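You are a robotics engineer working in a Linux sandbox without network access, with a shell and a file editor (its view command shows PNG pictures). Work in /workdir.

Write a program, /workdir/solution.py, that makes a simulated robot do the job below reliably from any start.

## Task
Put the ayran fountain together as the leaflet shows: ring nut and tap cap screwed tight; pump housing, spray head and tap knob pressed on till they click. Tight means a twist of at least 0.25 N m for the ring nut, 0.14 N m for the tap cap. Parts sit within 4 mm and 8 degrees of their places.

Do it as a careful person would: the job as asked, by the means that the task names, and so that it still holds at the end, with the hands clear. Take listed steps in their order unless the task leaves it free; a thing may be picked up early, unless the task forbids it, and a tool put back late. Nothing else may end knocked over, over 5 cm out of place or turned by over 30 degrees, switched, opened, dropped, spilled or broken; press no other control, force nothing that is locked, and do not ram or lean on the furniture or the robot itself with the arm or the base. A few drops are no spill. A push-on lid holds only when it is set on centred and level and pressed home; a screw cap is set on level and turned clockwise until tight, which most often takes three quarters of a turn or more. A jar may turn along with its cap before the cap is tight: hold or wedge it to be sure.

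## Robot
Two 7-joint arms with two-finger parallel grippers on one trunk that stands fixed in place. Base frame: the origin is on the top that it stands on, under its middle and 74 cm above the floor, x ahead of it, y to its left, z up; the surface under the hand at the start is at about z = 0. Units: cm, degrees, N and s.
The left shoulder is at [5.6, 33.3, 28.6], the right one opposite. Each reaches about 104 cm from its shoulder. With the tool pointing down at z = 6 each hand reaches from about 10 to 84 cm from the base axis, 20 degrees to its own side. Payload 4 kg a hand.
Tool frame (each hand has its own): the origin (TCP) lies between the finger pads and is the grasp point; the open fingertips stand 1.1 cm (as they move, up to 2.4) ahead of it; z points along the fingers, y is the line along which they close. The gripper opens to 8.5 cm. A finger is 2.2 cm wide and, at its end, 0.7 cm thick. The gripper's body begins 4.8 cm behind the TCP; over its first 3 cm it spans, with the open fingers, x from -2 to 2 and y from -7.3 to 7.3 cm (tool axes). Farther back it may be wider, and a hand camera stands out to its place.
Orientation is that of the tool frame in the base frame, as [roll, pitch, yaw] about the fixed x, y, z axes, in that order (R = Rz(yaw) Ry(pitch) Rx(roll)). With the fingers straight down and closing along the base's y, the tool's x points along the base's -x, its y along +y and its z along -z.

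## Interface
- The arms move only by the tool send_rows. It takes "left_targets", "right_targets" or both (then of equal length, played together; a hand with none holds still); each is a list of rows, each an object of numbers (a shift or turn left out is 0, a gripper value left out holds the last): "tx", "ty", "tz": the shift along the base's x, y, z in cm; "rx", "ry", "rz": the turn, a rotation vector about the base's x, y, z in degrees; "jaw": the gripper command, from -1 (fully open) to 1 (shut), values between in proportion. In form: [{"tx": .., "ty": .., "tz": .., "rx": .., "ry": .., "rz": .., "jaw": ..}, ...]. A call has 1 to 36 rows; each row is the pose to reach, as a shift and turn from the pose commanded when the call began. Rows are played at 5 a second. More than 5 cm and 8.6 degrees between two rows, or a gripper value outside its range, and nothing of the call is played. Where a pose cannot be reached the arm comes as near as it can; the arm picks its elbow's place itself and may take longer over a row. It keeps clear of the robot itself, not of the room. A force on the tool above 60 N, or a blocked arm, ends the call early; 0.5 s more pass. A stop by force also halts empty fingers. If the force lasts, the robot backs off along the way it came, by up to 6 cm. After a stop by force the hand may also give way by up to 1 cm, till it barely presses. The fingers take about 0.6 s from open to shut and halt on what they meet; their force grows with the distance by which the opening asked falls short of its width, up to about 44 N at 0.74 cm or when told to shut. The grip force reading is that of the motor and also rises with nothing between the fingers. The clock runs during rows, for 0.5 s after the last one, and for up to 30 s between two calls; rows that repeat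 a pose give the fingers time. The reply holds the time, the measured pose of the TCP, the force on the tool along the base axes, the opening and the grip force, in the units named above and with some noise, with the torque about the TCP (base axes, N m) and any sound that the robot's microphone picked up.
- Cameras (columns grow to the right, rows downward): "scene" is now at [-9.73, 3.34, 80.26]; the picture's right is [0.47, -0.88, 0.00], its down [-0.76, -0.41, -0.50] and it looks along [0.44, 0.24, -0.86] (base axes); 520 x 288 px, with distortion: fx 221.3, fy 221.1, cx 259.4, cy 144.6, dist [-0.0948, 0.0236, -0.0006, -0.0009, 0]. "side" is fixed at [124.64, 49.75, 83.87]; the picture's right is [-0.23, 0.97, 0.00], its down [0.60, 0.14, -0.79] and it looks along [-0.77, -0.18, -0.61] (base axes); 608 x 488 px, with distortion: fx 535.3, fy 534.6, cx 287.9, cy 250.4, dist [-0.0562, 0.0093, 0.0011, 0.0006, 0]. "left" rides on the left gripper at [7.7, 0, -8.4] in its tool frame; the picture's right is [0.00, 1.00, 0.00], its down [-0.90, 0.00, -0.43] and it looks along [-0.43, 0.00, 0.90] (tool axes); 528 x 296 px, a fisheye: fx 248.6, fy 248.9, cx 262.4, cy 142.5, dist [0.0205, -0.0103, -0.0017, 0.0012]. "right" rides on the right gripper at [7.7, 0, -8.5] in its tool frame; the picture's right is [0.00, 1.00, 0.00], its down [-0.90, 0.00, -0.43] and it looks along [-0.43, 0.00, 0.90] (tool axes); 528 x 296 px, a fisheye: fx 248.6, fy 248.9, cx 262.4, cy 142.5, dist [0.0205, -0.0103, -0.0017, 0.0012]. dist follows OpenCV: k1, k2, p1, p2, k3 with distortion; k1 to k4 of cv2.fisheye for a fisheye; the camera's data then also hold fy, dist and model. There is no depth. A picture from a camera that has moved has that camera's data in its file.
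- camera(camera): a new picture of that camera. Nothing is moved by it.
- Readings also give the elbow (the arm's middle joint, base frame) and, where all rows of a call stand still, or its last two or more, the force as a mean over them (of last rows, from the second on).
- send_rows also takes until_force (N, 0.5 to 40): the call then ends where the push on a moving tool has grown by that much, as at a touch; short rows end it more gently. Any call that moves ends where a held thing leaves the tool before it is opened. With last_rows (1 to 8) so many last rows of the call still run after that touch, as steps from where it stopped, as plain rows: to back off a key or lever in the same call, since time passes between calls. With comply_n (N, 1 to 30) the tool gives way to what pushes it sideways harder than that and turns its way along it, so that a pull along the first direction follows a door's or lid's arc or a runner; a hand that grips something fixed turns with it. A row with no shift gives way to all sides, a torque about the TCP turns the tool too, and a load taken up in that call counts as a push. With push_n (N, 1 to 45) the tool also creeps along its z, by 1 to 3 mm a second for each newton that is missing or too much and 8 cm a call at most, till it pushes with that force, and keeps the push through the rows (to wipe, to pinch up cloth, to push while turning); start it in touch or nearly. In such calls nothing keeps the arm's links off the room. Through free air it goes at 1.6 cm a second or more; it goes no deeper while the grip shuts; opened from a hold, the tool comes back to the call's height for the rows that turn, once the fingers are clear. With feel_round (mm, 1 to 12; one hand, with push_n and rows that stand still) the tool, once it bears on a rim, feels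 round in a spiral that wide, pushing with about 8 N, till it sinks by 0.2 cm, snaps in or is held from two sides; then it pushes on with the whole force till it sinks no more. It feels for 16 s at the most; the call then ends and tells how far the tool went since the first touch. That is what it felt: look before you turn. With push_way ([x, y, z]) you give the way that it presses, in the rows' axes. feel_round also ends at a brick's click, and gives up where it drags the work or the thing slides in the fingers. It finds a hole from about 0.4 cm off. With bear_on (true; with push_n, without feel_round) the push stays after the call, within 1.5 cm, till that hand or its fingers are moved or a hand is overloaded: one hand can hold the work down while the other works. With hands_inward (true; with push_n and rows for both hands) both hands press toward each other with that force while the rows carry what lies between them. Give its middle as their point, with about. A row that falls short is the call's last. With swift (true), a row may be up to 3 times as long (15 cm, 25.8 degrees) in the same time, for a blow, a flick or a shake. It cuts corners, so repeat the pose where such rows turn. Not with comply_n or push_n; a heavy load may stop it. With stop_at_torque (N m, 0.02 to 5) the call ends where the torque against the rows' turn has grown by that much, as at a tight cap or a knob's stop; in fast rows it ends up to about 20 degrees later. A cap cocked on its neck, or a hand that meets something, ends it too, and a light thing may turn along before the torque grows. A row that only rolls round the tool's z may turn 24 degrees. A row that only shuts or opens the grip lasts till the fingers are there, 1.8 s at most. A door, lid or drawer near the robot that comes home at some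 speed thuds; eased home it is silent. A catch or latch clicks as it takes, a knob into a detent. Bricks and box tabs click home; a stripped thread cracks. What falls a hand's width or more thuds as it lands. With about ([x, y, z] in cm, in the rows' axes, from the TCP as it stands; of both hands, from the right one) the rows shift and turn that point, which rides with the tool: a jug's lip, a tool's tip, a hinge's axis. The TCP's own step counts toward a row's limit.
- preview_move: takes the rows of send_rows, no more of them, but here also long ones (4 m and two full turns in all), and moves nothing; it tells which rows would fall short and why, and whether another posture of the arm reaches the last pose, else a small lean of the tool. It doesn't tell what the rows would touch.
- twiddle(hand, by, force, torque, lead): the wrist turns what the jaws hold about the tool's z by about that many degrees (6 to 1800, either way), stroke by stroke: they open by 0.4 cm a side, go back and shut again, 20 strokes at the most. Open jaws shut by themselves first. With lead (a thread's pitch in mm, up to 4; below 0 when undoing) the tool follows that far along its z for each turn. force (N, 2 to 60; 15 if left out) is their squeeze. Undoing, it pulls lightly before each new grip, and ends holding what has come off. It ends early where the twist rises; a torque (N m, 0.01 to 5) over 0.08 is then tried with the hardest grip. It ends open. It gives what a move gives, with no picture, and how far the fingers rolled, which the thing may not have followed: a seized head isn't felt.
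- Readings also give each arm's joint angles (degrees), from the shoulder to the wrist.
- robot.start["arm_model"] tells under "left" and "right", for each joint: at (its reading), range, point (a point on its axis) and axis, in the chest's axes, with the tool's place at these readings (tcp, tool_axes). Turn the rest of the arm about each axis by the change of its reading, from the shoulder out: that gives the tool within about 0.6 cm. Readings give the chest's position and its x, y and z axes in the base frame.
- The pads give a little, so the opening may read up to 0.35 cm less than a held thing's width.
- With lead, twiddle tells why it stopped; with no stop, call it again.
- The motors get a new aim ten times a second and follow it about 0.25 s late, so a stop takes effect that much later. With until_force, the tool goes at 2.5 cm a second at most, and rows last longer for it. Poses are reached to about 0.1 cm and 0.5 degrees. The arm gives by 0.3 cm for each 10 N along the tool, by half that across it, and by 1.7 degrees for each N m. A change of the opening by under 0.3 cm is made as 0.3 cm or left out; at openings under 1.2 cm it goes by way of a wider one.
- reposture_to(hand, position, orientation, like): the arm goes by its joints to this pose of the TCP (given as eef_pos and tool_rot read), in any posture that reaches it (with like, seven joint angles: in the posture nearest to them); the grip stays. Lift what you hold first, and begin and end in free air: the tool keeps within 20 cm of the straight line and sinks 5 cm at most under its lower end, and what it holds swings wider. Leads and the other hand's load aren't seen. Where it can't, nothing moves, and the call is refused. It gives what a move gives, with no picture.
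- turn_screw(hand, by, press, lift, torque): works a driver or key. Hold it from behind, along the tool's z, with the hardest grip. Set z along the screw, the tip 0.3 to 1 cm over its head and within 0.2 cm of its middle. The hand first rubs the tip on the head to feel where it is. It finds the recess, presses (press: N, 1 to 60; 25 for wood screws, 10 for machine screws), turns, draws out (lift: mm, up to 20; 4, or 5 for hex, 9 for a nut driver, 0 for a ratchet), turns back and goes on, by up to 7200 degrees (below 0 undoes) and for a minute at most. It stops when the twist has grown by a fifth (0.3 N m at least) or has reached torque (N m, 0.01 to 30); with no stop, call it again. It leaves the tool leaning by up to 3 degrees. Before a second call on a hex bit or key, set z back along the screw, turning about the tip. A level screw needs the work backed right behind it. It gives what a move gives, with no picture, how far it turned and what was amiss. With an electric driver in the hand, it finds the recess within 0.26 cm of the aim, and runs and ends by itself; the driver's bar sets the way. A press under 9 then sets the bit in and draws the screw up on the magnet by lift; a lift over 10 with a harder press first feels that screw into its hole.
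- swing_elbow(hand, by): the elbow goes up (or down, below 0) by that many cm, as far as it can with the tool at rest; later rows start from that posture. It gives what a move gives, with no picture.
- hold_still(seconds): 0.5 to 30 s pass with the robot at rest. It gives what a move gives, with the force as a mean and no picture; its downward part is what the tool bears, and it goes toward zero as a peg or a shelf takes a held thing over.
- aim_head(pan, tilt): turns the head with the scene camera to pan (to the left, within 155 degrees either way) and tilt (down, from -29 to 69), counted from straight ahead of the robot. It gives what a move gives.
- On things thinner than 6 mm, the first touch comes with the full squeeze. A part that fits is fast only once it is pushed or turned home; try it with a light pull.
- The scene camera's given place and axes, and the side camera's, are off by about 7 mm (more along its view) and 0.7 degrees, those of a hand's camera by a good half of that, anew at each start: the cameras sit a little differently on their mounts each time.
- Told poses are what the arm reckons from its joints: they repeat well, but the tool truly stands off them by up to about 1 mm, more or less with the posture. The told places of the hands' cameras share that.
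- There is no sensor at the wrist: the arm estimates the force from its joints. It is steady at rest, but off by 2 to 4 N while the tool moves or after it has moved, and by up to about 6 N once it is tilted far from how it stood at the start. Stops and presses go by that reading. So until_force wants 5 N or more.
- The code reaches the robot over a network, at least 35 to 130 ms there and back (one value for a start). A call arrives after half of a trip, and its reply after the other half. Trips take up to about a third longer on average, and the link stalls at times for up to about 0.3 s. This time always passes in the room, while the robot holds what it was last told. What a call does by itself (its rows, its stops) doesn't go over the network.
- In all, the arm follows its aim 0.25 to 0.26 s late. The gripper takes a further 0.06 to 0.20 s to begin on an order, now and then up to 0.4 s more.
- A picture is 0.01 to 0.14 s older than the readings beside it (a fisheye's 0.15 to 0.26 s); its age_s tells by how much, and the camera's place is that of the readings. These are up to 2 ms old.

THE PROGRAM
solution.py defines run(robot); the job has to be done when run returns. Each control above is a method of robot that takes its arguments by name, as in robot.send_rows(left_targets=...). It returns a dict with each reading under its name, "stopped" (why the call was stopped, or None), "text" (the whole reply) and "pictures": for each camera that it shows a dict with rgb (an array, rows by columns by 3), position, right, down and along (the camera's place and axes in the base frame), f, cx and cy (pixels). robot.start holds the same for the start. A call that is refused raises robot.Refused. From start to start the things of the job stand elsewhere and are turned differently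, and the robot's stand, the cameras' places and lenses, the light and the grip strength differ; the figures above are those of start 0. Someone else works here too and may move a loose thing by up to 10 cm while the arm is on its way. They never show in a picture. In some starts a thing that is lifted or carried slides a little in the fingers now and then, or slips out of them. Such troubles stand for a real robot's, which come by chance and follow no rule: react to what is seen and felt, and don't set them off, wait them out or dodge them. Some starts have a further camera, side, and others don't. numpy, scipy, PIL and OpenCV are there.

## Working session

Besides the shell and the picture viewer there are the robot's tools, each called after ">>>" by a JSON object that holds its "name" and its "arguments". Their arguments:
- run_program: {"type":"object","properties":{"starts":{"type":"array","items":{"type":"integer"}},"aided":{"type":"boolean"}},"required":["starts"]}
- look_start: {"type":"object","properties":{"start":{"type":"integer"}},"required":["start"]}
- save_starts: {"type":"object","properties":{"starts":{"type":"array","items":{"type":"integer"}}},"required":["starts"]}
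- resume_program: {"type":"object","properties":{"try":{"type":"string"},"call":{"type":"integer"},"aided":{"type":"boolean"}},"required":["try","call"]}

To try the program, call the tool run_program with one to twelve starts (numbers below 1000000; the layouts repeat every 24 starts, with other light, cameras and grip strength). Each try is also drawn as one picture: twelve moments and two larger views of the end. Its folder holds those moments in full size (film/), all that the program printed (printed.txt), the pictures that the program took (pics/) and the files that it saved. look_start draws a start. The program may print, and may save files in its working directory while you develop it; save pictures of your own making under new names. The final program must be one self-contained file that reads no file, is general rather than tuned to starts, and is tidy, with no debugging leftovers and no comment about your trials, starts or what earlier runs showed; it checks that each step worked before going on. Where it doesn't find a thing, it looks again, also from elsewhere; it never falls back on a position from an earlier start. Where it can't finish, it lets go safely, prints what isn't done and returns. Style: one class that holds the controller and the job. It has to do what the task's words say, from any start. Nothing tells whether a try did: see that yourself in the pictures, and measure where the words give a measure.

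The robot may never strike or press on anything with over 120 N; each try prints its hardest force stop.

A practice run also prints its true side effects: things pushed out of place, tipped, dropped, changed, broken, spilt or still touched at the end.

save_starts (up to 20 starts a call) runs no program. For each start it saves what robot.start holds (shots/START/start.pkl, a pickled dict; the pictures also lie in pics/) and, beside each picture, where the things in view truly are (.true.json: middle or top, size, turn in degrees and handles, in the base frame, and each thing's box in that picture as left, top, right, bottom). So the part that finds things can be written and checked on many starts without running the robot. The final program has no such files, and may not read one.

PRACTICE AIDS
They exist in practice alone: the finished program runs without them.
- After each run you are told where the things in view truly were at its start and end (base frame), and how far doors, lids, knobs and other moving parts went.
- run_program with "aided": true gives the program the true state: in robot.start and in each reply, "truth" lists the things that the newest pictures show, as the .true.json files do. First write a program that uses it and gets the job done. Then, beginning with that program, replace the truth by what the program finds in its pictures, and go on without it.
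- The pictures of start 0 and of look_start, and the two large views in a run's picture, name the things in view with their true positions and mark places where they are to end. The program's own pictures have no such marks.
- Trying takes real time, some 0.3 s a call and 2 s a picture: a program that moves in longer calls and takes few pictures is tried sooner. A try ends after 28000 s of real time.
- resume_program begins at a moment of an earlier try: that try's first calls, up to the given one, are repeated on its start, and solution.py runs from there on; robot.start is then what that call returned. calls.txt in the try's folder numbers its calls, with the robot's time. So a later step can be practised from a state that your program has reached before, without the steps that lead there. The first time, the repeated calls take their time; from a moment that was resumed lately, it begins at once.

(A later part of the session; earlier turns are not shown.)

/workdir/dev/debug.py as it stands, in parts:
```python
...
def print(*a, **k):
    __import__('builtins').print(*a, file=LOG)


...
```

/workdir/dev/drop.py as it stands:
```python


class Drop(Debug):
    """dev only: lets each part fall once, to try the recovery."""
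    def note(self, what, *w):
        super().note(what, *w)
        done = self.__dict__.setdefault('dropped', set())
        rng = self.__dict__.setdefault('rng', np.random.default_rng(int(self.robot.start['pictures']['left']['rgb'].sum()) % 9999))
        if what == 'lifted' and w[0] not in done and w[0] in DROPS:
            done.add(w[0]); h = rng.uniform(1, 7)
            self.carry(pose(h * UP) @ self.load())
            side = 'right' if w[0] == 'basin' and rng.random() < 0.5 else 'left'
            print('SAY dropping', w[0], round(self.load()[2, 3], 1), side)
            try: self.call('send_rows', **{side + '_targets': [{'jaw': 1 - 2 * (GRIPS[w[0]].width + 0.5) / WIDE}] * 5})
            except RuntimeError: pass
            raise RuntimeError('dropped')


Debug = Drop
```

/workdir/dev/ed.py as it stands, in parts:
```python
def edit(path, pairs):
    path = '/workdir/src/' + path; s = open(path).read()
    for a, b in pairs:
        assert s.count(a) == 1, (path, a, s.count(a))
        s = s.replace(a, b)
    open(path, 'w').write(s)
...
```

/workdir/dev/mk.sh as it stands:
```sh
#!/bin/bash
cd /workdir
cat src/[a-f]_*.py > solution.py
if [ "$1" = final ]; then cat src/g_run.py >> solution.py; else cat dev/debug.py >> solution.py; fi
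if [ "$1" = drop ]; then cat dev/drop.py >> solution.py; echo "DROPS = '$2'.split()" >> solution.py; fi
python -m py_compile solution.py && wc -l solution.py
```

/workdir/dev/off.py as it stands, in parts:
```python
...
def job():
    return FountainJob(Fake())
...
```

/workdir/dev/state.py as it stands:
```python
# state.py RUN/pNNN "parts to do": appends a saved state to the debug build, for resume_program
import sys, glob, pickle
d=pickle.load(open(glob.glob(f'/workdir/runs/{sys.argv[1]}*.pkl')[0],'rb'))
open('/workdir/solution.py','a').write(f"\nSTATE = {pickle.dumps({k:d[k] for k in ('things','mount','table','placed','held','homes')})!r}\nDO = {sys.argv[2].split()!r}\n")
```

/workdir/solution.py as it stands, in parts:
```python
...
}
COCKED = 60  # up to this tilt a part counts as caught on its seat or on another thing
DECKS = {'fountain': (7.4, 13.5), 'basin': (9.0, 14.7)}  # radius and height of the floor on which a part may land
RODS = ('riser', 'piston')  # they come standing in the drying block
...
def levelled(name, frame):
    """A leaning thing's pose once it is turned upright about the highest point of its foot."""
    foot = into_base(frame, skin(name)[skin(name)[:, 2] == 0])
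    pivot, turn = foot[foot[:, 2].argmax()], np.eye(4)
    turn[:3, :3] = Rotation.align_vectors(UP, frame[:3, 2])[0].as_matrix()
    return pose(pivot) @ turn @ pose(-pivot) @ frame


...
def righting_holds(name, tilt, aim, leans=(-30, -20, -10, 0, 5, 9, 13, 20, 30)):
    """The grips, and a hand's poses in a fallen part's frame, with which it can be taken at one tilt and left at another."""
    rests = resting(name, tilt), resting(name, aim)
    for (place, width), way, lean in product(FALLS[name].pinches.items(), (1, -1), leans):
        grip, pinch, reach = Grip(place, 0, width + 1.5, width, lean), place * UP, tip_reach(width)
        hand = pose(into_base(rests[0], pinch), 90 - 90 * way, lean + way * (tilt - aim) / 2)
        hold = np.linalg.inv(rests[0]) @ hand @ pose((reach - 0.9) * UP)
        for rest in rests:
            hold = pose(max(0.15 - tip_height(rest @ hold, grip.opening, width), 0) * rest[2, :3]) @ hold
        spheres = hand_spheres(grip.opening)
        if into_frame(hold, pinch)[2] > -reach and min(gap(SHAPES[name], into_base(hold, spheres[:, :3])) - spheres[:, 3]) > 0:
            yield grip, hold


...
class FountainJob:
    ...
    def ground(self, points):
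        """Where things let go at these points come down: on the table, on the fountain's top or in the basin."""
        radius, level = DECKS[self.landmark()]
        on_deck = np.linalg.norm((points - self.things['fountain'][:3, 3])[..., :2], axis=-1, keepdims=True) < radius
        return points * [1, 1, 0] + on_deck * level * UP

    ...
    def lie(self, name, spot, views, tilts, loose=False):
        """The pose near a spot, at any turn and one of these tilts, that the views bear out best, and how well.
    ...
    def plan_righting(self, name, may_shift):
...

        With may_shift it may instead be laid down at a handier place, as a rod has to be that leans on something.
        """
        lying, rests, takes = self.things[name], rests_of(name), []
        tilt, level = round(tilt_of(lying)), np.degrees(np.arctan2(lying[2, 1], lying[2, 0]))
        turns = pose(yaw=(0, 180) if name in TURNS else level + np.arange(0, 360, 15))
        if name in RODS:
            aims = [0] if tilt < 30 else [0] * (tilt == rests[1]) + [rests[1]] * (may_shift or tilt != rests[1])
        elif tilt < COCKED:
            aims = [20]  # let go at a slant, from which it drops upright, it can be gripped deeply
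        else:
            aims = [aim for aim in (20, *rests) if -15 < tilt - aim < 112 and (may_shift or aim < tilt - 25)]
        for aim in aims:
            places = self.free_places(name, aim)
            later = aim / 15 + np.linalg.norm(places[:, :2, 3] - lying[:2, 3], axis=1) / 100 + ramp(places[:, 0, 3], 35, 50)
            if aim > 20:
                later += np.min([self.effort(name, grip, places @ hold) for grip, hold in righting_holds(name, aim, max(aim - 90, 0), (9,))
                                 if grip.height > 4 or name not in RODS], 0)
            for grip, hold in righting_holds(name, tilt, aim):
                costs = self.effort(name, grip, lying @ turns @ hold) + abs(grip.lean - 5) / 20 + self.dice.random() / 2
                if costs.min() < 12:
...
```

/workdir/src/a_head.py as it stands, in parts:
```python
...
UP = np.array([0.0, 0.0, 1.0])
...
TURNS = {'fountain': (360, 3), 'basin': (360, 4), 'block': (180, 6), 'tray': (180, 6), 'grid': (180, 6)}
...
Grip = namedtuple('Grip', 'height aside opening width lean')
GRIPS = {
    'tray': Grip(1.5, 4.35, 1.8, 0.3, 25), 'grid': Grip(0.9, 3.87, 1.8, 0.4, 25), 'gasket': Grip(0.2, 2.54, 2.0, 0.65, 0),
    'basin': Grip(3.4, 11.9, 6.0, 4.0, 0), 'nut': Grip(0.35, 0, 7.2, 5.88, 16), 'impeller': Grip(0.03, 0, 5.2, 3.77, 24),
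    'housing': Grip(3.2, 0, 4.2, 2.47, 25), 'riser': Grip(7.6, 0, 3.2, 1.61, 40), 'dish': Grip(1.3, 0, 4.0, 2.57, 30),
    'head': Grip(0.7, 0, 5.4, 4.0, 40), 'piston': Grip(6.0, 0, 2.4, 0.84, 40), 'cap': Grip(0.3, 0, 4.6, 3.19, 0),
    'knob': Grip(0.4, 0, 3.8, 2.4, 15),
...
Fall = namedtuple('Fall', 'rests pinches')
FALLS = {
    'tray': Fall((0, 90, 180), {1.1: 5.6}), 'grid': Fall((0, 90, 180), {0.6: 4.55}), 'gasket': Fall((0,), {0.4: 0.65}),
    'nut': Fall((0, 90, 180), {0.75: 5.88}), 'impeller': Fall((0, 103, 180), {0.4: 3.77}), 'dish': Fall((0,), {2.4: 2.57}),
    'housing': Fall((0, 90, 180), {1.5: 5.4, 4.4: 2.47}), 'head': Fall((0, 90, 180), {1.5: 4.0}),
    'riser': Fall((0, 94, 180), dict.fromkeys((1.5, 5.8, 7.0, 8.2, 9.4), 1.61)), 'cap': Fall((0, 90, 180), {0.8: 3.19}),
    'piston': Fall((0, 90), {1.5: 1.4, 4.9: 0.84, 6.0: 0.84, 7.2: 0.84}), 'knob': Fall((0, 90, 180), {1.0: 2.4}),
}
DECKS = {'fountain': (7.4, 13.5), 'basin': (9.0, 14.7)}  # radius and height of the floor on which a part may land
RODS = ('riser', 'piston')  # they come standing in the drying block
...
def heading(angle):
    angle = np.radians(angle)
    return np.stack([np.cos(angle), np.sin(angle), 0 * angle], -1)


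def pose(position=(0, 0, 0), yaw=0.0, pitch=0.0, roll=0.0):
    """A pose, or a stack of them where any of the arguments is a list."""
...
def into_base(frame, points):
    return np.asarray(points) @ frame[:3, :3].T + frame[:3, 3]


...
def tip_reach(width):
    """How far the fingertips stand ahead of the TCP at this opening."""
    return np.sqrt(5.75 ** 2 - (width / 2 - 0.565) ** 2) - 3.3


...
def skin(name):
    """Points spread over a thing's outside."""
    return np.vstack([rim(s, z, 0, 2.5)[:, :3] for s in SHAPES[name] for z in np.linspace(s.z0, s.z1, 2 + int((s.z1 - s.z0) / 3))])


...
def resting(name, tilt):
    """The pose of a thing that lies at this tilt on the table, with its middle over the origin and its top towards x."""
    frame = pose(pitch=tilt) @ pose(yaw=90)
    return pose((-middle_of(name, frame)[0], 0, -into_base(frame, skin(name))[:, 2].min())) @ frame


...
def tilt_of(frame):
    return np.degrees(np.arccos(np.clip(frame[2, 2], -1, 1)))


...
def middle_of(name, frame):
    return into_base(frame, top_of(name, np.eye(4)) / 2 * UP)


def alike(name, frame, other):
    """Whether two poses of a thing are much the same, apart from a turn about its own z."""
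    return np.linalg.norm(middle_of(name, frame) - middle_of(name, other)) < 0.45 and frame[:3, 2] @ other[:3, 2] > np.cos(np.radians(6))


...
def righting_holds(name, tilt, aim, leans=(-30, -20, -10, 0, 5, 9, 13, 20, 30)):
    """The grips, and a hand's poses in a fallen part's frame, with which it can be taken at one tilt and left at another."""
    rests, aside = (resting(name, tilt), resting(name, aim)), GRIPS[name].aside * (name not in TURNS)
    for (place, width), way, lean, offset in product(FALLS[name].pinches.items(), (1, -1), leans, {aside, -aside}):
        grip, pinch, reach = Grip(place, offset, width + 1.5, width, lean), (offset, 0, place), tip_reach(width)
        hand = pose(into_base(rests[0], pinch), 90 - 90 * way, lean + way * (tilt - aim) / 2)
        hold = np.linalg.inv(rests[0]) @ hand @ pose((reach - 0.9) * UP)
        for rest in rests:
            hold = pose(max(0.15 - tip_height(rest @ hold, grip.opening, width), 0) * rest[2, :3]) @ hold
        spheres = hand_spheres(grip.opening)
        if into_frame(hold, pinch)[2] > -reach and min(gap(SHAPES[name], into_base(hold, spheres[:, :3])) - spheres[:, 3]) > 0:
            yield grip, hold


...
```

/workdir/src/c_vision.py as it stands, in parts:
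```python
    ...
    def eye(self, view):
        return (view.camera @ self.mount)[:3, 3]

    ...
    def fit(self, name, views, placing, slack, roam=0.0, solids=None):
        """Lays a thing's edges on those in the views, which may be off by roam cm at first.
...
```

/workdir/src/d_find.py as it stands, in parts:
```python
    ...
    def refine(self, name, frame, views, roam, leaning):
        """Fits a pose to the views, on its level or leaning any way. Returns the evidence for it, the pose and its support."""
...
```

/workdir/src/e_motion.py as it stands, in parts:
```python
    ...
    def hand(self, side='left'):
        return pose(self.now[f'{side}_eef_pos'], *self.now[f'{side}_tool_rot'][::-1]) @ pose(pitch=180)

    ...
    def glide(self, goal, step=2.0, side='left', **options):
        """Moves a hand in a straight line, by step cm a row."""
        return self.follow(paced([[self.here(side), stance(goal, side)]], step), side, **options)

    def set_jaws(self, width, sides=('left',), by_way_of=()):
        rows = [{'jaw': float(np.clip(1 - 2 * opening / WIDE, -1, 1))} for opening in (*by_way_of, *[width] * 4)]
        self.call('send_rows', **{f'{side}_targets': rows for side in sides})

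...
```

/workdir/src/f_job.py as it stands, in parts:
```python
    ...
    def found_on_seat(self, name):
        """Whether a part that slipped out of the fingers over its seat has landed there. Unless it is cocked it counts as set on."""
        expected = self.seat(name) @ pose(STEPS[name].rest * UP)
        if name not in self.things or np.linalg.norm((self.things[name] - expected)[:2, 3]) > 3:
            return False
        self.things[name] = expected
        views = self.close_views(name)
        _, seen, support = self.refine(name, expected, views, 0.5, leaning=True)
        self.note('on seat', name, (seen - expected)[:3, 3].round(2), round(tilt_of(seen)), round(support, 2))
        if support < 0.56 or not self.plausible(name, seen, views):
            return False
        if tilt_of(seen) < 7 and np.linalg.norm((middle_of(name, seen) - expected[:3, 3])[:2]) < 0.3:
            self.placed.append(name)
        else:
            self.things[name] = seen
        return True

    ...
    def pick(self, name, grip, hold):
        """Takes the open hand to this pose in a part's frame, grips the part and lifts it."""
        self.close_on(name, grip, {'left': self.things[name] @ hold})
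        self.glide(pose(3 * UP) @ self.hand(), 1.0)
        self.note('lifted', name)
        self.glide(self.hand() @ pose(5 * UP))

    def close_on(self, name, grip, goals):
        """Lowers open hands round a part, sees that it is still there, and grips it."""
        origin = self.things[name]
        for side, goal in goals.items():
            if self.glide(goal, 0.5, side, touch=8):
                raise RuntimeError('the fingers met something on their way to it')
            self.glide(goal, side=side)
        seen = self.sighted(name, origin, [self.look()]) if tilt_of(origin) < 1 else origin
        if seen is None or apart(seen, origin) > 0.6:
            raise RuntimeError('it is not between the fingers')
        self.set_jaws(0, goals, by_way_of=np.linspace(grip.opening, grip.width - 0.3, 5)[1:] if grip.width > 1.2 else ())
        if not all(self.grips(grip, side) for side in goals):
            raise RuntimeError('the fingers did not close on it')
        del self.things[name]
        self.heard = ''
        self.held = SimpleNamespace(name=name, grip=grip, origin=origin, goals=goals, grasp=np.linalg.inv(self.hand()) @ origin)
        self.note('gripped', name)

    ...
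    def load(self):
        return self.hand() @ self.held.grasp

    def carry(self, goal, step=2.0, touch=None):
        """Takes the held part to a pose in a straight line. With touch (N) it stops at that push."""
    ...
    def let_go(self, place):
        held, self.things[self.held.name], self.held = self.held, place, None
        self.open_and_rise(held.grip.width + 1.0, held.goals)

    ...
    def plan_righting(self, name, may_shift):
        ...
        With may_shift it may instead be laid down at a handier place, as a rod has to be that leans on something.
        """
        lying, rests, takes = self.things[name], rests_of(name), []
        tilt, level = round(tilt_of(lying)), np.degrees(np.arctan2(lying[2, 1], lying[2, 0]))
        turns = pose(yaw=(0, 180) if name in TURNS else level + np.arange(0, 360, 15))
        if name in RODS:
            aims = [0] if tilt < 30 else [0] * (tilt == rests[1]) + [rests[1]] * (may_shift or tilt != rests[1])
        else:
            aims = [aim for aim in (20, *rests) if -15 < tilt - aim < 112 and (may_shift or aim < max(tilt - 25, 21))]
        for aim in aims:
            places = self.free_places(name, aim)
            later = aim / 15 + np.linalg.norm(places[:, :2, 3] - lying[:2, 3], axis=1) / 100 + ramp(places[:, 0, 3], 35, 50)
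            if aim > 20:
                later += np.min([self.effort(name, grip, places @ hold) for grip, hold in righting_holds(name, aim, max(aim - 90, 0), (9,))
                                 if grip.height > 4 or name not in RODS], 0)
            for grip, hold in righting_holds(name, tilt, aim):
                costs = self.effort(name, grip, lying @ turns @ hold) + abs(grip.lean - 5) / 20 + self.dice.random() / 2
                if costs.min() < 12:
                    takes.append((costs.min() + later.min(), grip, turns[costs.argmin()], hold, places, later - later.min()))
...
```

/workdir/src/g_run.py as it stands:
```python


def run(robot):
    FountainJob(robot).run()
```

```bash
cd /workdir/dev && python - <<'E'
from ed import *
edit('a_head.py', [("'gasket': Fall((0,), {0.4: 0.65})", "'gasket': Fall((0,), {0.4: 5.8})"),
("""    rests, aside = (resting(name, tilt), resting(name, aim)), GRIPS[name].aside * (name not in TURNS)
    for (place, width), way, lean, offset in product(FALLS[name].pinches.items(), (1, -1), leans, {aside, -aside}):
        grip, pinch, reach = Grip(place, offset, width + 1.5, width, lean), (offset, 0, place), tip_reach(width)
""", """    rests = resting(name, tilt), resting(name, aim)
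    for (place, width), way, lean in product(FALLS[name].pinches.items(), (1, -1), leans):
        grip, pinch, reach = Grip(place, 0, width + 1.5, width, lean), place * UP, tip_reach(width)
"""),
("""def alike(name, frame, other):""", """def turned(frame, pivot, turn):
    \"\"\"A pose turned about a point by a rotation vector.\"\"\"
    spin = np.eye(4)
    spin[:3, :3] = Rotation.from_rotvec(turn, degrees=True).as_matrix()
    return pose(pivot) @ spin @ pose(-pivot) @ frame


def levelled(name, frame):
    \"\"\"A leaning thing's pose once it is turned upright about the highest point of its foot.\"\"\"
    foot, axis = into_base(frame, skin(name)[skin(name)[:, 2] == 0]), np.cross(frame[:3, 2], UP)
    return turned(frame, foot[foot[:, 2].argmax()], tilt_of(frame) * axis / np.linalg.norm(axis))


def alike(name, frame, other):"""),
("DECKS = {", "COCKED = 60  # up to this tilt a part counts as caught on its seat or on another thing\nDECKS = {")])
edit('f_job.py', [("""        self.close_on(name, grip, {'left': self.things[name] @ hold})
        self.glide(pose(3 * UP) @ self.hand(), 1.0)
""", """        self.close_on(name, grip, {'left': self.things[name] @ hold})
        cocked = 1 < tilt_of(self.held.origin) < COCKED  # pulled straight up it would jam
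        if cocked and self.carry(pose(0.3 * UP) @ levelled(name, self.load()), 0.2, 14) or self.carry(pose(3 * UP) @ self.load(), 1.0, 14):
            self.let_go(self.load())
            raise RuntimeError('it is stuck')
"""),
("""        self.set_jaws(0, goals, by_way_of=np.linspace(grip.opening, grip.width - 0.3, 5)[1:] if grip.width > 1.2 else ())
""", """        near, soft = grip.width - 0.3, name == 'gasket' and not grip.aside
        self.set_jaws(near * soft, goals, by_way_of=np.linspace(grip.opening, near, 5)[1:] if grip.width > 1.2 and not soft else ())
"""),
("""        else:
            aims = [aim for aim in (20, *rests) if -15 < tilt - aim < 112 and (may_shift or aim < max(tilt - 25, 21))]
""", """        elif tilt < COCKED:
            aims = [20]  # let go at a slant, from which it drops upright, it can be gripped deeply
        else:
            aims = [aim for aim in (20, *rests) if -15 < tilt - aim < 112 and (may_shift or aim < tilt - 25)]
"""),
("""        _, seen, support = self.refine(name, expected, views, 0.5, leaning=True)
""", """        starts = [expected, *(turned(expected, expected[:3, 3], 35 * heading(way)) for way in range(0, 360, 60) if name not in RODS)]
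        _, seen, support = max((self.refine(name, start, views, 0.5, leaning=True) for start in starts), key=lambda fit: fit[0])
""")])
E
cat > gk4.py <<'E'
from off import *
j = job()
for run, ps in (('043_start316', (49,)), ('043_start317', (42, 77, 124)), ('045_start316', (5, 12)), ('046_start317', (5, 11))):
    for p in ps:
        vs = [v for k in (p - 2, p - 1, p) for v in load(j, f'{run}/p{k:03d}_')]
        d = vs[-1].d; j.things = dict(d['things']); j.placed = list(d['placed']); j.homes = d['homes']; j.table = d['table']; j.hindmost = j.homes[:, 0].min()
        t = d['truth']['basin gasket']; j.close_views = lambda n: vs; j.note = lambda *w: print(run, p, *w, 'true', t['tilt'], t['centre'], end=' ')
        t0 = time.time(); print(j.found_on_seat('gasket'), middle_of('gasket', j.things['gasket']).round(1), round(time.time() - t0))
E
python gk4.py
```

```text
043_start316 49 on seat gasket [ 0.12  0.1  -0.76] 18 0.93 true 18 [33.3, 25.4, 16.2] True [33.4 25.3 16.2] 3
043_start317 42 on seat gasket [-0.08 -0.45 -1.43] 37 0.56 true 50 [25.0, 24.7, 16.0] True [25.  25.1 15.5] 3
043_start317 77 on seat gasket [-0.27  0.17 -0.8 ] 35 0.81 true 36 [24.5, 26.1, 16.1] True [24.5 26.  16.2] 3
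043_start317 124 on seat gasket [-0.3   0.23 -0.8 ] 39 0.8 true 39 [24.5, 26.2, 16.1] True [24.5 26.1 16.1] 4
045_start316 5 on seat gasket [ 0.12  0.11 -0.79] 18 0.95 true 18 [33.3, 25.4, 16.2] True [33.4 25.3 16.2] 3
045_start316 12 on seat gasket [ 0.45 -0.22 -1.44] 38 0.62 true 50 [34.1, 24.7, 15.9] True [33.8 24.8 15.5] 3
046_start317 5 on seat gasket [-0.35 -0.23 -2.37] 19 0.67 true 50 [25.0, 24.7, 16.0] True [24.7 25.4 14.6] 4
046_start317 11 on seat gasket [-0.02 -0.5  -1.24] 40 0.56 true 50 [25.0, 24.7, 16.0] False [25.  25.7 17. ] 3
```

```bash
cd /workdir/dev && python - <<'E'
from ed import *
edit('f_job.py', [("""        starts = [expected, *(turned(expected, expected[:3, 3], 35 * heading(way)) for way in range(0, 360, 60) if name not in RODS)]
        _, seen, support = max((self.refine(name, start, views, 0.5, leaning=True) for start in starts), key=lambda fit: fit[0])
""", """        fits = [self.refine(name, expected, views, 0.5, leaning=True)[1:]]
        if name in ('gasket', 'nut'):  # a ring may hang steeply from the boss
            fits.append(self.lie(name, self.ground(expected[:3, 3]), views, (40, 60), loose=True))
        seen, support = max(fits, key=lambda fit: fit[1])
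""")])
edit('a_head.py', [('''def turned(frame, pivot, turn):
    """A pose turned about a point by a rotation vector."""
    spin = np.eye(4)
    spin[:3, :3] = Rotation.from_rotvec(turn, degrees=True).as_matrix()
    return pose(pivot) @ spin @ pose(-pivot) @ frame


''', ''), ("""    foot, axis = into_base(frame, skin(name)[skin(name)[:, 2] == 0]), np.cross(frame[:3, 2], UP)
    return turned(frame, foot[foot[:, 2].argmax()], tilt_of(frame) * axis / np.linalg.norm(axis))
""", """    foot = into_base(frame, skin(name)[skin(name)[:, 2] == 0])
    hinge = pose(foot[foot[:, 2].argmax()], np.degrees(np.arctan2(frame[1, 2], frame[0, 2])))
    return hinge @ pose(pitch=-tilt_of(frame)) @ np.linalg.inv(hinge) @ frame
""")])
E
sed -i 's/j.note = lambda \*w: print(/j.note = lambda *w: "lie" in w[0] or print(/' gk4.py; python gk4.py; cd ..; dev/mk.sh && echo "ATTEMPTS = 3" >> solution.py && python dev/state.py 043_start316/p049 gasket
```

```text
043_start316 49 on seat gasket [ 0.13  0.1  -0.76] 18 0.93 true 18 [33.3, 25.4, 16.2] True [33.4 25.3 16.2] 5
043_start317 42 on seat gasket [-0.01 -0.75 -0.82] 50 0.77 true 50 [25.0, 24.7, 16.0] True [25.  24.7 16.1] 5
043_start317 77 on seat gasket [-0.27  0.17 -0.8 ] 35 0.8 true 36 [24.5, 26.1, 16.1] True [24.5 26.  16.2] 5
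043_start317 124 on seat gasket [-0.3   0.23 -0.79] 39 0.79 true 39 [24.5, 26.2, 16.1] True [24.5 26.1 16.1] 5
045_start316 5 on seat gasket [ 0.12  0.11 -0.79] 18 0.95 true 18 [33.3, 25.4, 16.2] True [33.4 25.3 16.2] 4
045_start316 12 on seat gasket [ 0.66 -0.3  -0.92] 50 0.87 true 50 [34.1, 24.7, 15.9] True [34.1 24.7 16. ] 5
046_start317 5 on seat gasket [-0.02 -0.75 -0.8 ] 50 0.78 true 50 [25.0, 24.7, 16.0] True [25.  24.7 16.1] 5
046_start317 11 on seat gasket [-0.03 -0.73 -0.76] 50 0.79 true 50 [25.0, 24.7, 16.0] True [25.  24.7 16.1] 5
1561 solution.py
```

>>> {"name": "resume_program", "arguments": {"try": "043_start316", "call": 125, "aided": true}}

```text
start 316: the program ran to its end; ended at 367 s after 75 calls; force stops 0; side effects: none; picture: runs/049_start316/film.png
truly, at the start (base frame, cm): ayran fountain middle [37.7, 25.5, 9.4], turned 94.0 degrees; drip tray middle [48.2, 43.5, 1.1], turned 105.0 degrees; drip grid middle [49.9, 58.0, 1.0], turned 108.0 degrees; basin gasket middle [38.0, 46.7, 0.4], turned 110.0 degrees; copper basin middle [34.0, -5.5, 3.0], turned 64.0 degrees; impeller middle [39.1, 65.1, 0.9], turned 70.0 degrees; riser tube middle [25.0, 41.8, 5.8], turned 78.0 degrees; froth dish middle [28.3, 61.5, 1.7], turned 107.0 degrees; tap piston middle [26.2, 47.2, 4.6], turned 78.0 degrees; ring nut middle [39.7, 55.4, 0.8], turned 89.0 degrees; pump housing middle [40.5, 73.3, 2.6], turned 87.0 degrees; spray head middle [27.6, 76.2, 1.4], turned 77.0 degrees; tap cap middle [46.9, 68.0, 0.8], turned 78.0 degrees; tap knob middle [33.9, 81.2, 1.2], turned 120.0 degrees; leaflet middle [3.2, 63.2, 13.3], turned 81.0 degrees
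truly, at the end (base frame, cm): ayran fountain middle [37.7, 25.5, 9.4], turned 94.0 degrees; drip tray middle [47.9, 26.3, 2.3], turned 94.0 degrees; drip grid middle [47.9, 26.2, 3.6], turned 94.0 degrees; basin gasket middle [32.5, 23.3, 16.2], turned 13.0 degrees; copper basin middle [34.0, -5.5, 3.0], turned 64.0 degrees; impeller middle [39.1, 65.1, 0.9], turned 70.0 degrees; riser tube middle [25.0, 41.8, 5.8], turned 78.0 degrees; froth dish middle [28.3, 61.5, 1.7], turned 107.0 degrees; tap piston middle [26.2, 47.2, 4.6], turned 78.0 degrees; ring nut middle [39.7, 55.4, 0.8], turned 89.0 degrees; pump housing middle [40.5, 73.3, 2.6], turned 87.0 degrees; spray head middle [27.6, 76.2, 1.4], turned 77.0 degrees; tap cap middle [46.9, 68.0, 0.8], turned 78.0 degrees; tap knob middle [33.9, 81.2, 1.2], turned 120.0 degrees; drying block middle [25.6, 44.5, 1.4], turned 78.0 degrees
```

```bash
cd /workdir && grep -v -E "travel|lie|cand|final|sighted" runs/049_start316/log.txt | sed 's/array//g; s/  */ /g' | cut -c1-190 | head -32
```

```text
[0] ==== gasket t=194.5
[9] on seat gasket [ 0.13 0.12 -0.79] 17 0.95
[9] righting gasket 17 cost 6.0 least 5.8 (20, 0.4, 5, ([4.1]), ([ 33., 25., 17., -137., 7., 4.]), ([ 38., 47., 2., -240., 4., 0.]))
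[16] send_rows stopped: stopped in row 4 (left hand): the held thing left the tool; the commanded pose is now the measured one | heard None
[17] SAY gasket: it slipped out of the fingers | widths 5.51 8.51 hand [ 33. 25. 21.2 -138.2 23.3 0. ] true (([33.4, 25.3, 15.1]), -38.0, 17)
[21] feel gasket 17.202687700049964
[22] send_rows stopped: stopped in row 2 (left hand): it sank and bears again, or is held from two sides; the commanded pose is now the measured one | heard None
[23] set gasket 15.45 true (([33.4, 25.3, 15.8]), -38.0, 20)
[25] ==== gasket t=250.5
[34] on seat gasket [ 0.06 0.17 -1.08] 12 0.73
[34] righting gasket 12 cost 6.4 least 6.2 (20, 0.4, 9, ([4.2]), ([ 34., 26., 17., -298., 33., 10.]), ([ 38., 47., 3., -240., 5., 0.]))
[41] send_rows stopped: stopped in row 4 (left hand): the held thing left the tool; the commanded pose is now the measured one | heard None
[42] SAY gasket: it slipped out of the fingers | widths 5.51 8.51 hand [ 33.6 25.7 21. -302.7 25.2 0.2] true (([33.3, 25.3, 15.6]), -39.0, 9)
[46] feel gasket 17.2512634163171
[48] set gasket 16.23 true (([33.6, 25.2, 13.7]), -37.0, 31)
[50] ==== gasket t=310.8
[59] on seat gasket [ 0.25 0.06 -0.85] 31 0.93
[59] righting gasket 31 cost 6.2 least 6.0 (20, 0.4, 0, ([4.]), ([ 34., 25., 17., -165., -6., 0.]), ([ 38., 47., 2., -240., 6., 0.]))
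[66] send_rows stopped: stopped in row 3 (left hand): the held thing left the tool; the commanded pose is now the measured one | heard None
[67] SAY gasket: it slipped out of the fingers | widths 5.54 8.51 hand [ 33.4 25.2 20.9 -165.1 25.6 -0.1] true (([33.8, 25.3, 18.9]), -42.0, 1)
[71] feel gasket 17.01234563837928
[72] send_rows stopped: stopped in row 2 (left hand): it sank and bears again, or is held from two sides; the commanded pose is now the measured one | heard None
[73] set gasket 14.72 true (([32.3, 22.7, 12.5]), -77.0, 79)
Not done: gasket, basin, nut, impeller, housing, riser, dish, head, piston, cap, knob
END 366.8 75 ['tray', 'grid']
```

```bash
cd /workdir/dev && python - <<'E'
from ed import *
edit('f_job.py', [("""        near, soft = grip.width - 0.3, name == 'gasket' and not grip.aside
        self.set_jaws(near * soft, goals, by_way_of=np.linspace(grip.opening, near, 5)[1:] if grip.width > 1.2 and not soft else ())
""", """        self.set_jaws(0, goals, by_way_of=np.linspace(grip.opening, grip.width - 0.3, 5)[1:] if grip.width > 1.2 else ())
""")])
E
cd ..; dev/mk.sh && echo "ATTEMPTS = 4" >> solution.py && python dev/state.py 043_start316/p049 gasket
```

```text
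1560 solution.py
```

>>> {"name": "resume_program", "arguments": {"try": "043_start316", "call": 125, "aided": true}}

```text
start 316: the program ran to its end; ended at 495 s after 146 calls; force stops 0; side effects: none; picture: runs/050_start316/film.png
truly, at the start (base frame, cm): ayran fountain middle [37.7, 25.5, 9.4], turned 94.0 degrees; drip tray middle [48.2, 43.5, 1.1], turned 105.0 degrees; drip grid middle [49.9, 58.0, 1.0], turned 108.0 degrees; basin gasket middle [38.0, 46.7, 0.4], turned 110.0 degrees; copper basin middle [34.0, -5.5, 3.0], turned 64.0 degrees; impeller middle [39.1, 65.1, 0.9], turned 70.0 degrees; riser tube middle [25.0, 41.8, 5.8], turned 78.0 degrees; froth dish middle [28.3, 61.5, 1.7], turned 107.0 degrees; tap piston middle [26.2, 47.2, 4.6], turned 78.0 degrees; ring nut middle [39.7, 55.4, 0.8], turned 89.0 degrees; pump housing middle [40.5, 73.3, 2.6], turned 87.0 degrees; spray head middle [27.6, 76.2, 1.4], turned 77.0 degrees; tap cap middle [46.9, 68.0, 0.8], turned 78.0 degrees; tap knob middle [33.9, 81.2, 1.2], turned 120.0 degrees; leaflet middle [3.2, 63.2, 13.3], turned 81.0 degrees
truly, at the end (base frame, cm): ayran fountain middle [37.7, 25.5, 9.4], turned 94.0 degrees; drip tray middle [48.0, 26.3, 2.3], turned 94.0 degrees; drip grid middle [47.9, 26.2, 3.6], turned 94.0 degrees; basin gasket middle [33.3, 25.2, 13.9], turned 33.0 degrees; copper basin middle [34.0, -5.5, 3.0], turned 64.0 degrees; impeller middle [39.1, 65.1, 0.9], turned 70.0 degrees; riser tube middle [25.0, 41.8, 5.8], turned 78.0 degrees; froth dish middle [28.3, 61.5, 1.7], turned 107.0 degrees; tap piston middle [26.2, 47.2, 4.6], turned 78.0 degrees; ring nut middle [39.7, 55.4, 0.8], turned 89.0 degrees; pump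 housing middle [40.5, 73.3, 2.6], turned 87.0 degrees; spray head middle [27.6, 76.2, 1.4], turned 77.0 degrees; tap cap middle [46.9, 68.0, 0.8], turned 78.0 degrees; tap knob middle [33.9, 81.2, 1.2], turned 120.0 degrees; drying block middle [25.6, 44.5, 1.4], turned 78.0 degrees
```

```bash
cd /workdir && grep -v -E "travel|lie|cand|final|sighted" runs/050_start316/log.txt | sed 's/array//g; s/  */ /g' | cut -c1-170 | head -36
```

```text
[0] ==== gasket t=194.5
[9] on seat gasket [ 0.13 0.12 -0.77] 18 0.94
[9] righting gasket 18 cost 6.0 least 5.8 (20, 0.4, 5, ([4.1]), ([ 33., 25., 17., -137., 7., 5.]), ([ 38., 47., 2., -240., 4., 0.]))
[16] send_rows stopped: stopped in row 4 (left hand): the held thing left the tool; the commanded pose is now the measured one | heard None
[17] SAY gasket: it slipped out of the fingers | widths 4.36 8.51 hand [ 33. 25.1 20.9 -138.4 24. 0.2] true (([33.4, 25.4, 17.9]), -37.0, 6)
[19] ==== gasket t=233.1
[28] on seat gasket [-0.59 -0.47 -0.96] 50 0.84
[28] righting gasket 50 cost 5.5 least 5.3 (20, 0.4, 5, ([3.3]), ([ 32., 24., 17., -321., -10., 0.]), ([ 38., 47., 2., -240., 20., 0.]))
[35] send_rows stopped: stopped in row 4 (left hand): the held thing left the tool; the commanded pose is now the measured one | heard None
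[36] SAY gasket: it slipped out of the fingers | widths 0.0 8.51 hand [ 32.4 24.4 22.5 -321.3 40. -0.6] true (([31.8, 24.2, 14.2]), -33.0, 32)
[38] ==== gasket t=271.7
[48] on seat gasket [-0.59 -0.47 -0.97] 50 0.85
[48] righting gasket 50 cost 5.2 least 5.2 (20, 0.4, 5, ([3.2]), ([ 32., 24., 17., -141., 20., 0.]), ([ 38., 47., 2., -120., -10., 0.]))
[57] SAY gasket: it is stuck | widths 6.77 8.51 hand [ 32.8 24.9 23.5 -141.7 -10.7 0.3] true (([32.4, 24.5, 13.1]), -34.0, 50)
[59] ==== gasket t=319.2
[68] on seat gasket [-0.57 -0.44 -0.96] 50 0.84
[68] righting gasket 50 cost 5.1 least 5.1 (20, 0.4, 5, ([3.3]), ([ 32., 24., 17., -142., 20., 0.]), ([ 38., 47., 2., -120., -10., 0.]))
[83] feel gasket 2.978971872256704
[84] send_rows stopped: stopped in row 2 (left hand): it sank and bears again, or is held from two sides; the commanded pose is now the measured one | heard None
[85] set gasket 2.34 true (([37.9, 46.7, -0.2]), -17.0, 21)
[108] inspected gasket p35 support 0.93 tilt 0 at [38.11 47.06 0. ] true [38.1, 47.1, 0.4] 0
[108] plan gasket [13.5 13.5] [0. 0. 0.]
[125] line up [-0.04 -0.05 0.01 -1.41 -0.92] 0.86
[128] set gasket 16.79 true (([33.2, 25.2, 16.7]), -57.0, 2)
[132] pressed gasket 7 2.45 5.02
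[133] pressed gasket 12 2.27 5.02
[136] pressed gasket 7 2.26 5.02
[137] pressed gasket 14 2.15 5.02
[140] pressed gasket 7 2.14 5.02
[141] pressed gasket 20 0.04 5.02
The fountain is put together.
END 494.9 146 ['tray', 'grid', 'gasket']
```

```bash
cd /workdir/dev && python - <<'E'
from ed import *
edit('f_job.py', [("""        self.set_jaws(0, goals, by_way_of=np.linspace(grip.opening, grip.width - 0.3, 5)[1:] if grip.width > 1.2 else ())
""", """        shut = grip.width - 0.9 if name == 'gasket' else 0  # squashed flat, the rubber would spring out
        self.set_jaws(shut, goals, by_way_of=np.linspace(grip.opening, grip.width - 0.3, 5)[1:] if grip.width > 1.2 else ())
""")])
E
cd ..; dev/mk.sh && echo "ATTEMPTS = 4; Debug.put = lambda s, n, t: 1 / 0" >> solution.py && python dev/state.py 043_start316/p049 gasket
```

```text
1561 solution.py
```

>>> {"name": "resume_program", "arguments": {"try": "043_start316", "call": 125, "aided": true}}

```text
start 316: the program ran to its end; ended at 347 s after 79 calls; force stops 0; side effects: none; picture: runs/051_start316/film.png
truly, at the start (base frame, cm): ayran fountain middle [37.7, 25.5, 9.4], turned 94.0 degrees; drip tray middle [48.2, 43.5, 1.1], turned 105.0 degrees; drip grid middle [49.9, 58.0, 1.0], turned 108.0 degrees; basin gasket middle [38.0, 46.7, 0.4], turned 110.0 degrees; copper basin middle [34.0, -5.5, 3.0], turned 64.0 degrees; impeller middle [39.1, 65.1, 0.9], turned 70.0 degrees; riser tube middle [25.0, 41.8, 5.8], turned 78.0 degrees; froth dish middle [28.3, 61.5, 1.7], turned 107.0 degrees; tap piston middle [26.2, 47.2, 4.6], turned 78.0 degrees; ring nut middle [39.7, 55.4, 0.8], turned 89.0 degrees; pump housing middle [40.5, 73.3, 2.6], turned 87.0 degrees; spray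 head middle [27.6, 76.2, 1.4], turned 77.0 degrees; tap cap middle [46.9, 68.0, 0.8], turned 78.0 degrees; tap knob middle [33.9, 81.2, 1.2], turned 120.0 degrees; leaflet middle [3.2, 63.2, 13.3], turned 81.0 degrees
truly, at the end (base frame, cm): ayran fountain middle [37.7, 25.5, 9.4], turned 94.0 degrees; drip tray middle [47.9, 26.3, 2.3], turned 94.0 degrees; drip grid middle [47.9, 26.2, 3.6], turned 94.0 degrees; basin gasket middle [33.7, 26.0, 15.9], turned 74.0 degrees; copper basin middle [34.0, -5.5, 3.0], turned 64.0 degrees; impeller middle [39.1, 65.1, 0.9], turned 70.0 degrees; riser tube middle [25.0, 41.8, 5.8], turned 78.0 degrees; froth dish middle [28.3, 61.5, 1.7], turned 107.0 degrees; tap piston middle [26.2, 47.2, 4.6], turned 78.0 degrees; ring nut middle [39.7, 55.4, 0.8], turned 89.0 degrees; pump housing middle [40.5, 73.3, 2.6], turned 87.0 degrees; spray head middle [27.6, 76.2, 1.4], turned 77.0 degrees; tap cap middle [46.9, 68.0, 0.8], turned 78.0 degrees; tap knob middle [33.9, 81.2, 1.2], turned 120.0 degrees; drying block middle [25.6, 44.5, 1.4], turned 78.0 degrees
```

```bash
cd /workdir && grep -E "SAY|seat|gripped|lifted|set |inspected|MOVED" runs/051_start316/log.txt | sed 's/array//g; s/  */ /g' | cut -c1-170 | head -20; dev/mk.sh && echo "ATTEMPTS = 4; Debug.put = lambda s, n, t: 1 / 0" >> solution.py && python dev/state.py 043_start317/p048 gasket
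```

```text
[9] on seat gasket [ 0.14 0.12 -0.77] 17 0.95
[13] gripped gasket p6 w 5.68 stance [ 33.2 25.3 17.4 -136.8 6.7 4.4] belief [ 0.16 0.06 -1.5 ] true [ 0.22 -0.09 -2.47] tilt 18 F [-1.5, -0.8, -0.3]
[17] SAY gasket: it slipped out of the fingers | widths 4.65 8.51 hand [ 33.1 25.1 21.5 -138.2 23.8 0. ] true (([33.4, 25.4, 18.5]), -37.0, 1)
[28] on seat gasket [ 0.21 0.14 -0.69] 20 0.92
[32] gripped gasket p13 w 5.78 stance [ 33.4 25.3 17.4 -145.7 4.9 0.1] belief [ 0.16 0.04 -1.45] true [ 0.09 -0.03 -2.82] tilt 21 F [-1.2, -0.5, 1.1]
[36] SAY gasket: it slipped out of the fingers | widths 4.72 8.51 hand [ 33.1 25.1 20.7 -145.6 25. 0.1] true (([33.4, 25.3, 18.3]), -42.0, 1)
[49] on seat gasket [ 0.16 0.19 -0.65] 19 0.94
[54] gripped gasket p20 w 5.81 stance [ 33.7 25.9 17.3 -134.7 -33. 5.9] belief [-0.11 0.01 -1.46] true [-0.93 -0.13 -2.47] tilt 20 F [-0.4, -1.4, -0.3]
[58] SAY gasket: it slipped out of the fingers | widths 4.69 8.51 hand [ 33.6 25.6 20.8 -132.1 -14.2 0.2] true (([33.4, 25.4, 18.3]), -43.0, 0)
[69] on seat gasket [ 0.35 0.44 -0.88] 44 0.92
[73] gripped gasket p27 w 5.71 stance [ 33.9 26. 17.1 -309.1 16.7 0.1] belief [-0.23 -0.04 -1.42] true [ 0.77 -0. -3.59] tilt 44 F [-0.9, -1.7, 1.4]
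[77] SAY gasket: it slipped out of the fingers | widths 4.95 8.51 hand [ 33.6 25.8 22.4 -308.9 -27. 0. ] true (([33.9, 26.1, 13.8]), -32.0, 47)
1561 solution.py
```

>>> {"name": "resume_program", "arguments": {"try": "043_start317", "call": 130, "aided": true}}

```text
start 317: the program ran to its end; ended at 347 s after 62 calls; force stops 0; side effects: none; picture: runs/052_start317/film.png
truly, at the start (base frame, cm): ayran fountain middle [29.5, 25.5, 9.4], turned 87.0 degrees; drip tray middle [51.1, 41.5, 1.1], turned 91.0 degrees; drip grid middle [50.6, 56.6, 1.0], turned 77.0 degrees; basin gasket middle [40.1, 41.2, 0.4], turned 102.0 degrees; copper basin middle [37.1, -4.7, 3.0], turned 107.0 degrees; impeller middle [37.9, 64.0, 0.9], turned 91.0 degrees; riser tube middle [29.6, 44.1, 5.8], turned 79.0 degrees; froth dish middle [28.0, 60.1, 1.7], turned 94.0 degrees; tap piston middle [30.6, 49.6, 4.6], turned 79.0 degrees; ring nut middle [39.2, 53.8, 0.8], turned 106.0 degrees; pump housing middle [38.7, 71.2, 2.6], turned 86.0 degrees; spray head middle [31.0, 75.6, 1.4], turned 71.0 degrees; tap cap middle [48.4, 68.2, 0.8], turned 105.0 degrees; tap knob middle [41.0, 77.7, 1.2], turned 81.0 degrees; drying block middle [30.1, 46.9, 1.4], turned 79.0 degrees
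truly, at the end (base frame, cm): ayran fountain middle [29.5, 25.5, 9.4], turned 87.0 degrees; drip tray middle [39.8, 24.9, 2.3], turned 87.0 degrees; drip grid middle [39.9, 24.8, 3.6], turned 87.0 degrees; basin gasket middle [25.3, 26.9, 16.7], turned 62.0 degrees; copper basin middle [37.1, -4.7, 3.0], turned 107.0 degrees; impeller middle [37.9, 64.0, 0.9], turned 91.0 degrees; riser tube middle [29.6, 44.1, 5.8], turned 79.0 degrees; froth dish middle [28.0, 60.1, 1.7], turned 94.0 degrees; tap piston middle [30.6, 49.6, 4.6], turned 79.0 degrees; ring nut middle [39.2, 53.8, 0.8], turned 106.0 degrees; pump housing middle [38.7, 71.2, 2.6], turned 86.0 degrees; spray head middle [31.0, 75.6, 1.4], turned 71.0 degrees; tap cap middle [48.4, 68.2, 0.8], turned 105.0 degrees; tap knob middle [41.0, 77.7, 1.2], turned 81.0 degrees; drying block middle [30.1, 46.9, 1.4], turned 79.0 degrees
```

```bash
cd /workdir && grep -E "SAY|seat|gripped|lifted|set |inspected|MOVED" runs/052_start317/log.txt | sed 's/array//g; s/  */ /g' | cut -c1-170 | head -20
```

```text
[9] on seat gasket [-0.03 -0.74 -0.83] 50 0.78
[13] gripped gasket p6 w 5.8 stance [ 25. 24.6 17.2 -272.8 -10.2 -0.1] belief [ 0.21 0.01 -1.39] true [-0.62 -0.03 -4.31] tilt 50 F [2.9, 0.1, 0.5]
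[16] SAY gasket: it slipped out of the fingers | widths 5.01 8.51 hand [ 24.9 24.6 19.1 -272.7 31.9 -0.2] true (([24.9, 24.3, 13.8]), -31.0, 37)
[29] on seat gasket [ 0.09 -0.72 -0.83] 50 0.79
[33] gripped gasket p13 w 5.68 stance [ 25.2 24.5 17.1 -264.1 -10.7 0.2] belief [ 0.26 0.04 -1.4 ] true [-0.53 0.04 -4.42] tilt 50 F [1.2, 0.3, 1.8]
[36] SAY gasket: it slipped out of the fingers | widths 5.15 8.51 hand [ 25.2 24.6 19.2 -264.5 31.8 -0.2] true (([25.2, 24. , 14.9]), -29.0, 22)
[38] SAY gasket: it slipped out of the fingers | widths 4.87 8.51 hand [ 24.9 26.5 22.2 -264.4 31.8 -0.4] true (([25.1, 26.8, 12.9]), -39.0, 50)
[51] on seat gasket [ 0.18 0.68 -0.84] 50 0.85
[56] gripped gasket p21 w 5.71 stance [ 25.3 27. 17.1 -102.2 -14.3 0.1] belief [ 0.23 -0.04 -1.36] true [-0.81 -0.01 -3.89] tilt 50 F [0.5, 1.0, 0.8]
[60] SAY gasket: it slipped out of the fingers | widths 4.84 8.51 hand [ 25.4 26.8 21.1 -102.5 35. 0.2] true (([25.3, 26.9, 13.7]), -28.0, 53)
```

```bash
cd /workdir/dev && python - <<'E'
from ed import *
edit('f_job.py', [("""        shut = grip.width - 0.9 if name == 'gasket' else 0  # squashed flat, the rubber would spring out
        self.set_jaws(shut, goals,""", """        self.set_jaws(0, goals,"""),
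("""        cocked = 1 < tilt_of(self.held.origin) < COCKED  # pulled straight up it would jam
        if cocked and self.carry(pose(0.3 * UP) @ levelled(name, self.load()), 0.2, 14) or self.carry(pose(3 * UP) @ self.load(), 1.0, 14):
""", """        cocked = 1 < tilt_of(self.held.origin) < COCKED  # pulled straight up it would jam
        start, rises, step = (levelled(name, self.load()), (0.1, 2), 0.07) if cocked else (self.load(), (3,), 1.0)
        if any(self.carry(pose(rise * UP) @ start, step, touch=15) for rise in rises):
""")])
E
cd ..; dev/mk.sh && echo "ATTEMPTS = 4; Debug.put = lambda s, n, t: 1 / 0" >> solution.py && python dev/state.py 043_start316/p049 gasket
```

```text
1561 solution.py
```

>>> {"name": "resume_program", "arguments": {"try": "043_start316", "call": 125, "aided": true}}

```text
start 316: the program ran to its end; ended at 412 s after 96 calls; force stops 0; side effects: none; picture: runs/053_start316/film.png
truly, at the start (base frame, cm): ayran fountain middle [37.7, 25.5, 9.4], turned 94.0 degrees; drip tray middle [48.2, 43.5, 1.1], turned 105.0 degrees; drip grid middle [49.9, 58.0, 1.0], turned 108.0 degrees; basin gasket middle [38.0, 46.7, 0.4], turned 110.0 degrees; copper basin middle [34.0, -5.5, 3.0], turned 64.0 degrees; impeller middle [39.1, 65.1, 0.9], turned 70.0 degrees; riser tube middle [25.0, 41.8, 5.8], turned 78.0 degrees; froth dish middle [28.3, 61.5, 1.7], turned 107.0 degrees; tap piston middle [26.2, 47.2, 4.6], turned 78.0 degrees; ring nut middle [39.7, 55.4, 0.8], turned 89.0 degrees; pump housing middle [40.5, 73.3, 2.6], turned 87.0 degrees; spray head middle [27.6, 76.2, 1.4], turned 77.0 degrees; tap cap middle [46.9, 68.0, 0.8], turned 78.0 degrees; tap knob middle [33.9, 81.2, 1.2], turned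 120.0 degrees; leaflet middle [3.2, 63.2, 13.3], turned 81.0 degrees
truly, at the end (base frame, cm): ayran fountain middle [37.7, 25.4, 9.4], turned 94.0 degrees; drip tray middle [47.9, 26.2, 2.3], turned 94.0 degrees; drip grid middle [47.9, 26.2, 3.6], turned 94.0 degrees; basin gasket middle [27.6, 26.2, 14.4], turned -175.0 degrees; copper basin middle [34.0, -5.5, 3.0], turned 64.0 degrees; impeller middle [39.1, 65.1, 0.9], turned 70.0 degrees; riser tube middle [25.0, 41.8, 5.8], turned 78.0 degrees; froth dish middle [28.3, 61.5, 1.7], turned 107.0 degrees; tap piston middle [26.2, 47.2, 4.6], turned 78.0 degrees; ring nut middle [39.7, 55.4, 0.8], turned 89.0 degrees; pump housing middle [40.5, 73.3, 2.6], turned 87.0 degrees; spray head middle [27.6, 76.2, 1.4], turned 77.0 degrees; tap cap middle [46.9, 68.0, 0.8], turned 78.0 degrees; tap knob middle [33.9, 81.2, 1.2], turned 120.0 degrees; drying block middle [25.6, 44.5, 1.4], turned 78.0 degrees
```

```bash
cd /workdir && grep -E "SAY|seat|gripped|lifted|set |inspected|MOVED" runs/053_start316/log.txt | sed 's/array//g; s/  */ /g' | cut -c1-170 | head -20; dev/mk.sh && echo "ATTEMPTS = 4; Debug.put = lambda s, n, t: 1 / 0" >> solution.py && python dev/state.py 043_start317/p048 gasket
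```

```text
[9] on seat gasket [ 0.13 0.12 -0.78] 18 0.94
[13] gripped gasket p6 w 5.68 stance [ 33.2 25.3 17.3 -136.9 7.4 4.3] belief [ 0.21 0.05 -1.47] true [ 0.28 -0.09 -2.42] tilt 18 F [-2.1, 0.5, 1.5]
[16] lifted gasket p7 w 4.95 stance [ 33. 25.1 20.1 -138.1 24.3 -0.2] belief [ 0.21 0.05 -1.47] true [ 0.44 0.03 -1.91] tilt 1 F [-0.1, -0.9, 1.0]
[19] SAY gasket: it slipped out of the fingers | widths 1.75 8.51 hand [ 31.7 24. 23.9 -138.1 24.4 -0.1] true (([32.3, 24.5, 13.5]), -28.0, 51)
[32] on seat gasket [-0.61 -0.46 -0.3 ] 51 0.87
[36] gripped gasket p14 w 5.71 stance [ 32.3 24.1 17.7 -333.3 -9.3 11.6] belief [ 0.3 0.06 -1.42] true [-0.41 -0.63 -4.12] tilt 50 F [-1.7, -2.1, 0.7]
[41] SAY gasket: it is stuck | widths 6.77 8.51 hand [ 34. 24.9 23.9 -335.1 21.8 4.7] true (([27.9, 26.6, 13.4]), -268.0, 10)
[53] on seat gasket [-0.04 0.36 -2.33] 36 0.54
[67] inspected gasket p26 support 0.90 tilt 10 at [27.92 26.55 0. ] true [27.9, 26.6, 14.4] 10
[72] SAY gasket: the fingers did not close on it | widths 2.64 8.51 hand [ 28.4 26.4 16.2 -194.7 -24.9 0. ] true (([27.9, 26.5, 13.4]), 89.0, 10)
[89] inspected gasket p34 support 0.89 tilt 10 at [27.95 26.36 0. ] true [27.9, 26.4, 14.4] 10
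[94] SAY gasket: the fingers did not close on it | widths 2.64 8.51 hand [ 28.4 26.3 16.1 -195.9 -24.7 0. ] true (([27.9, 26.5, 13.4]), 87.0, 10)
1561 solution.py
```

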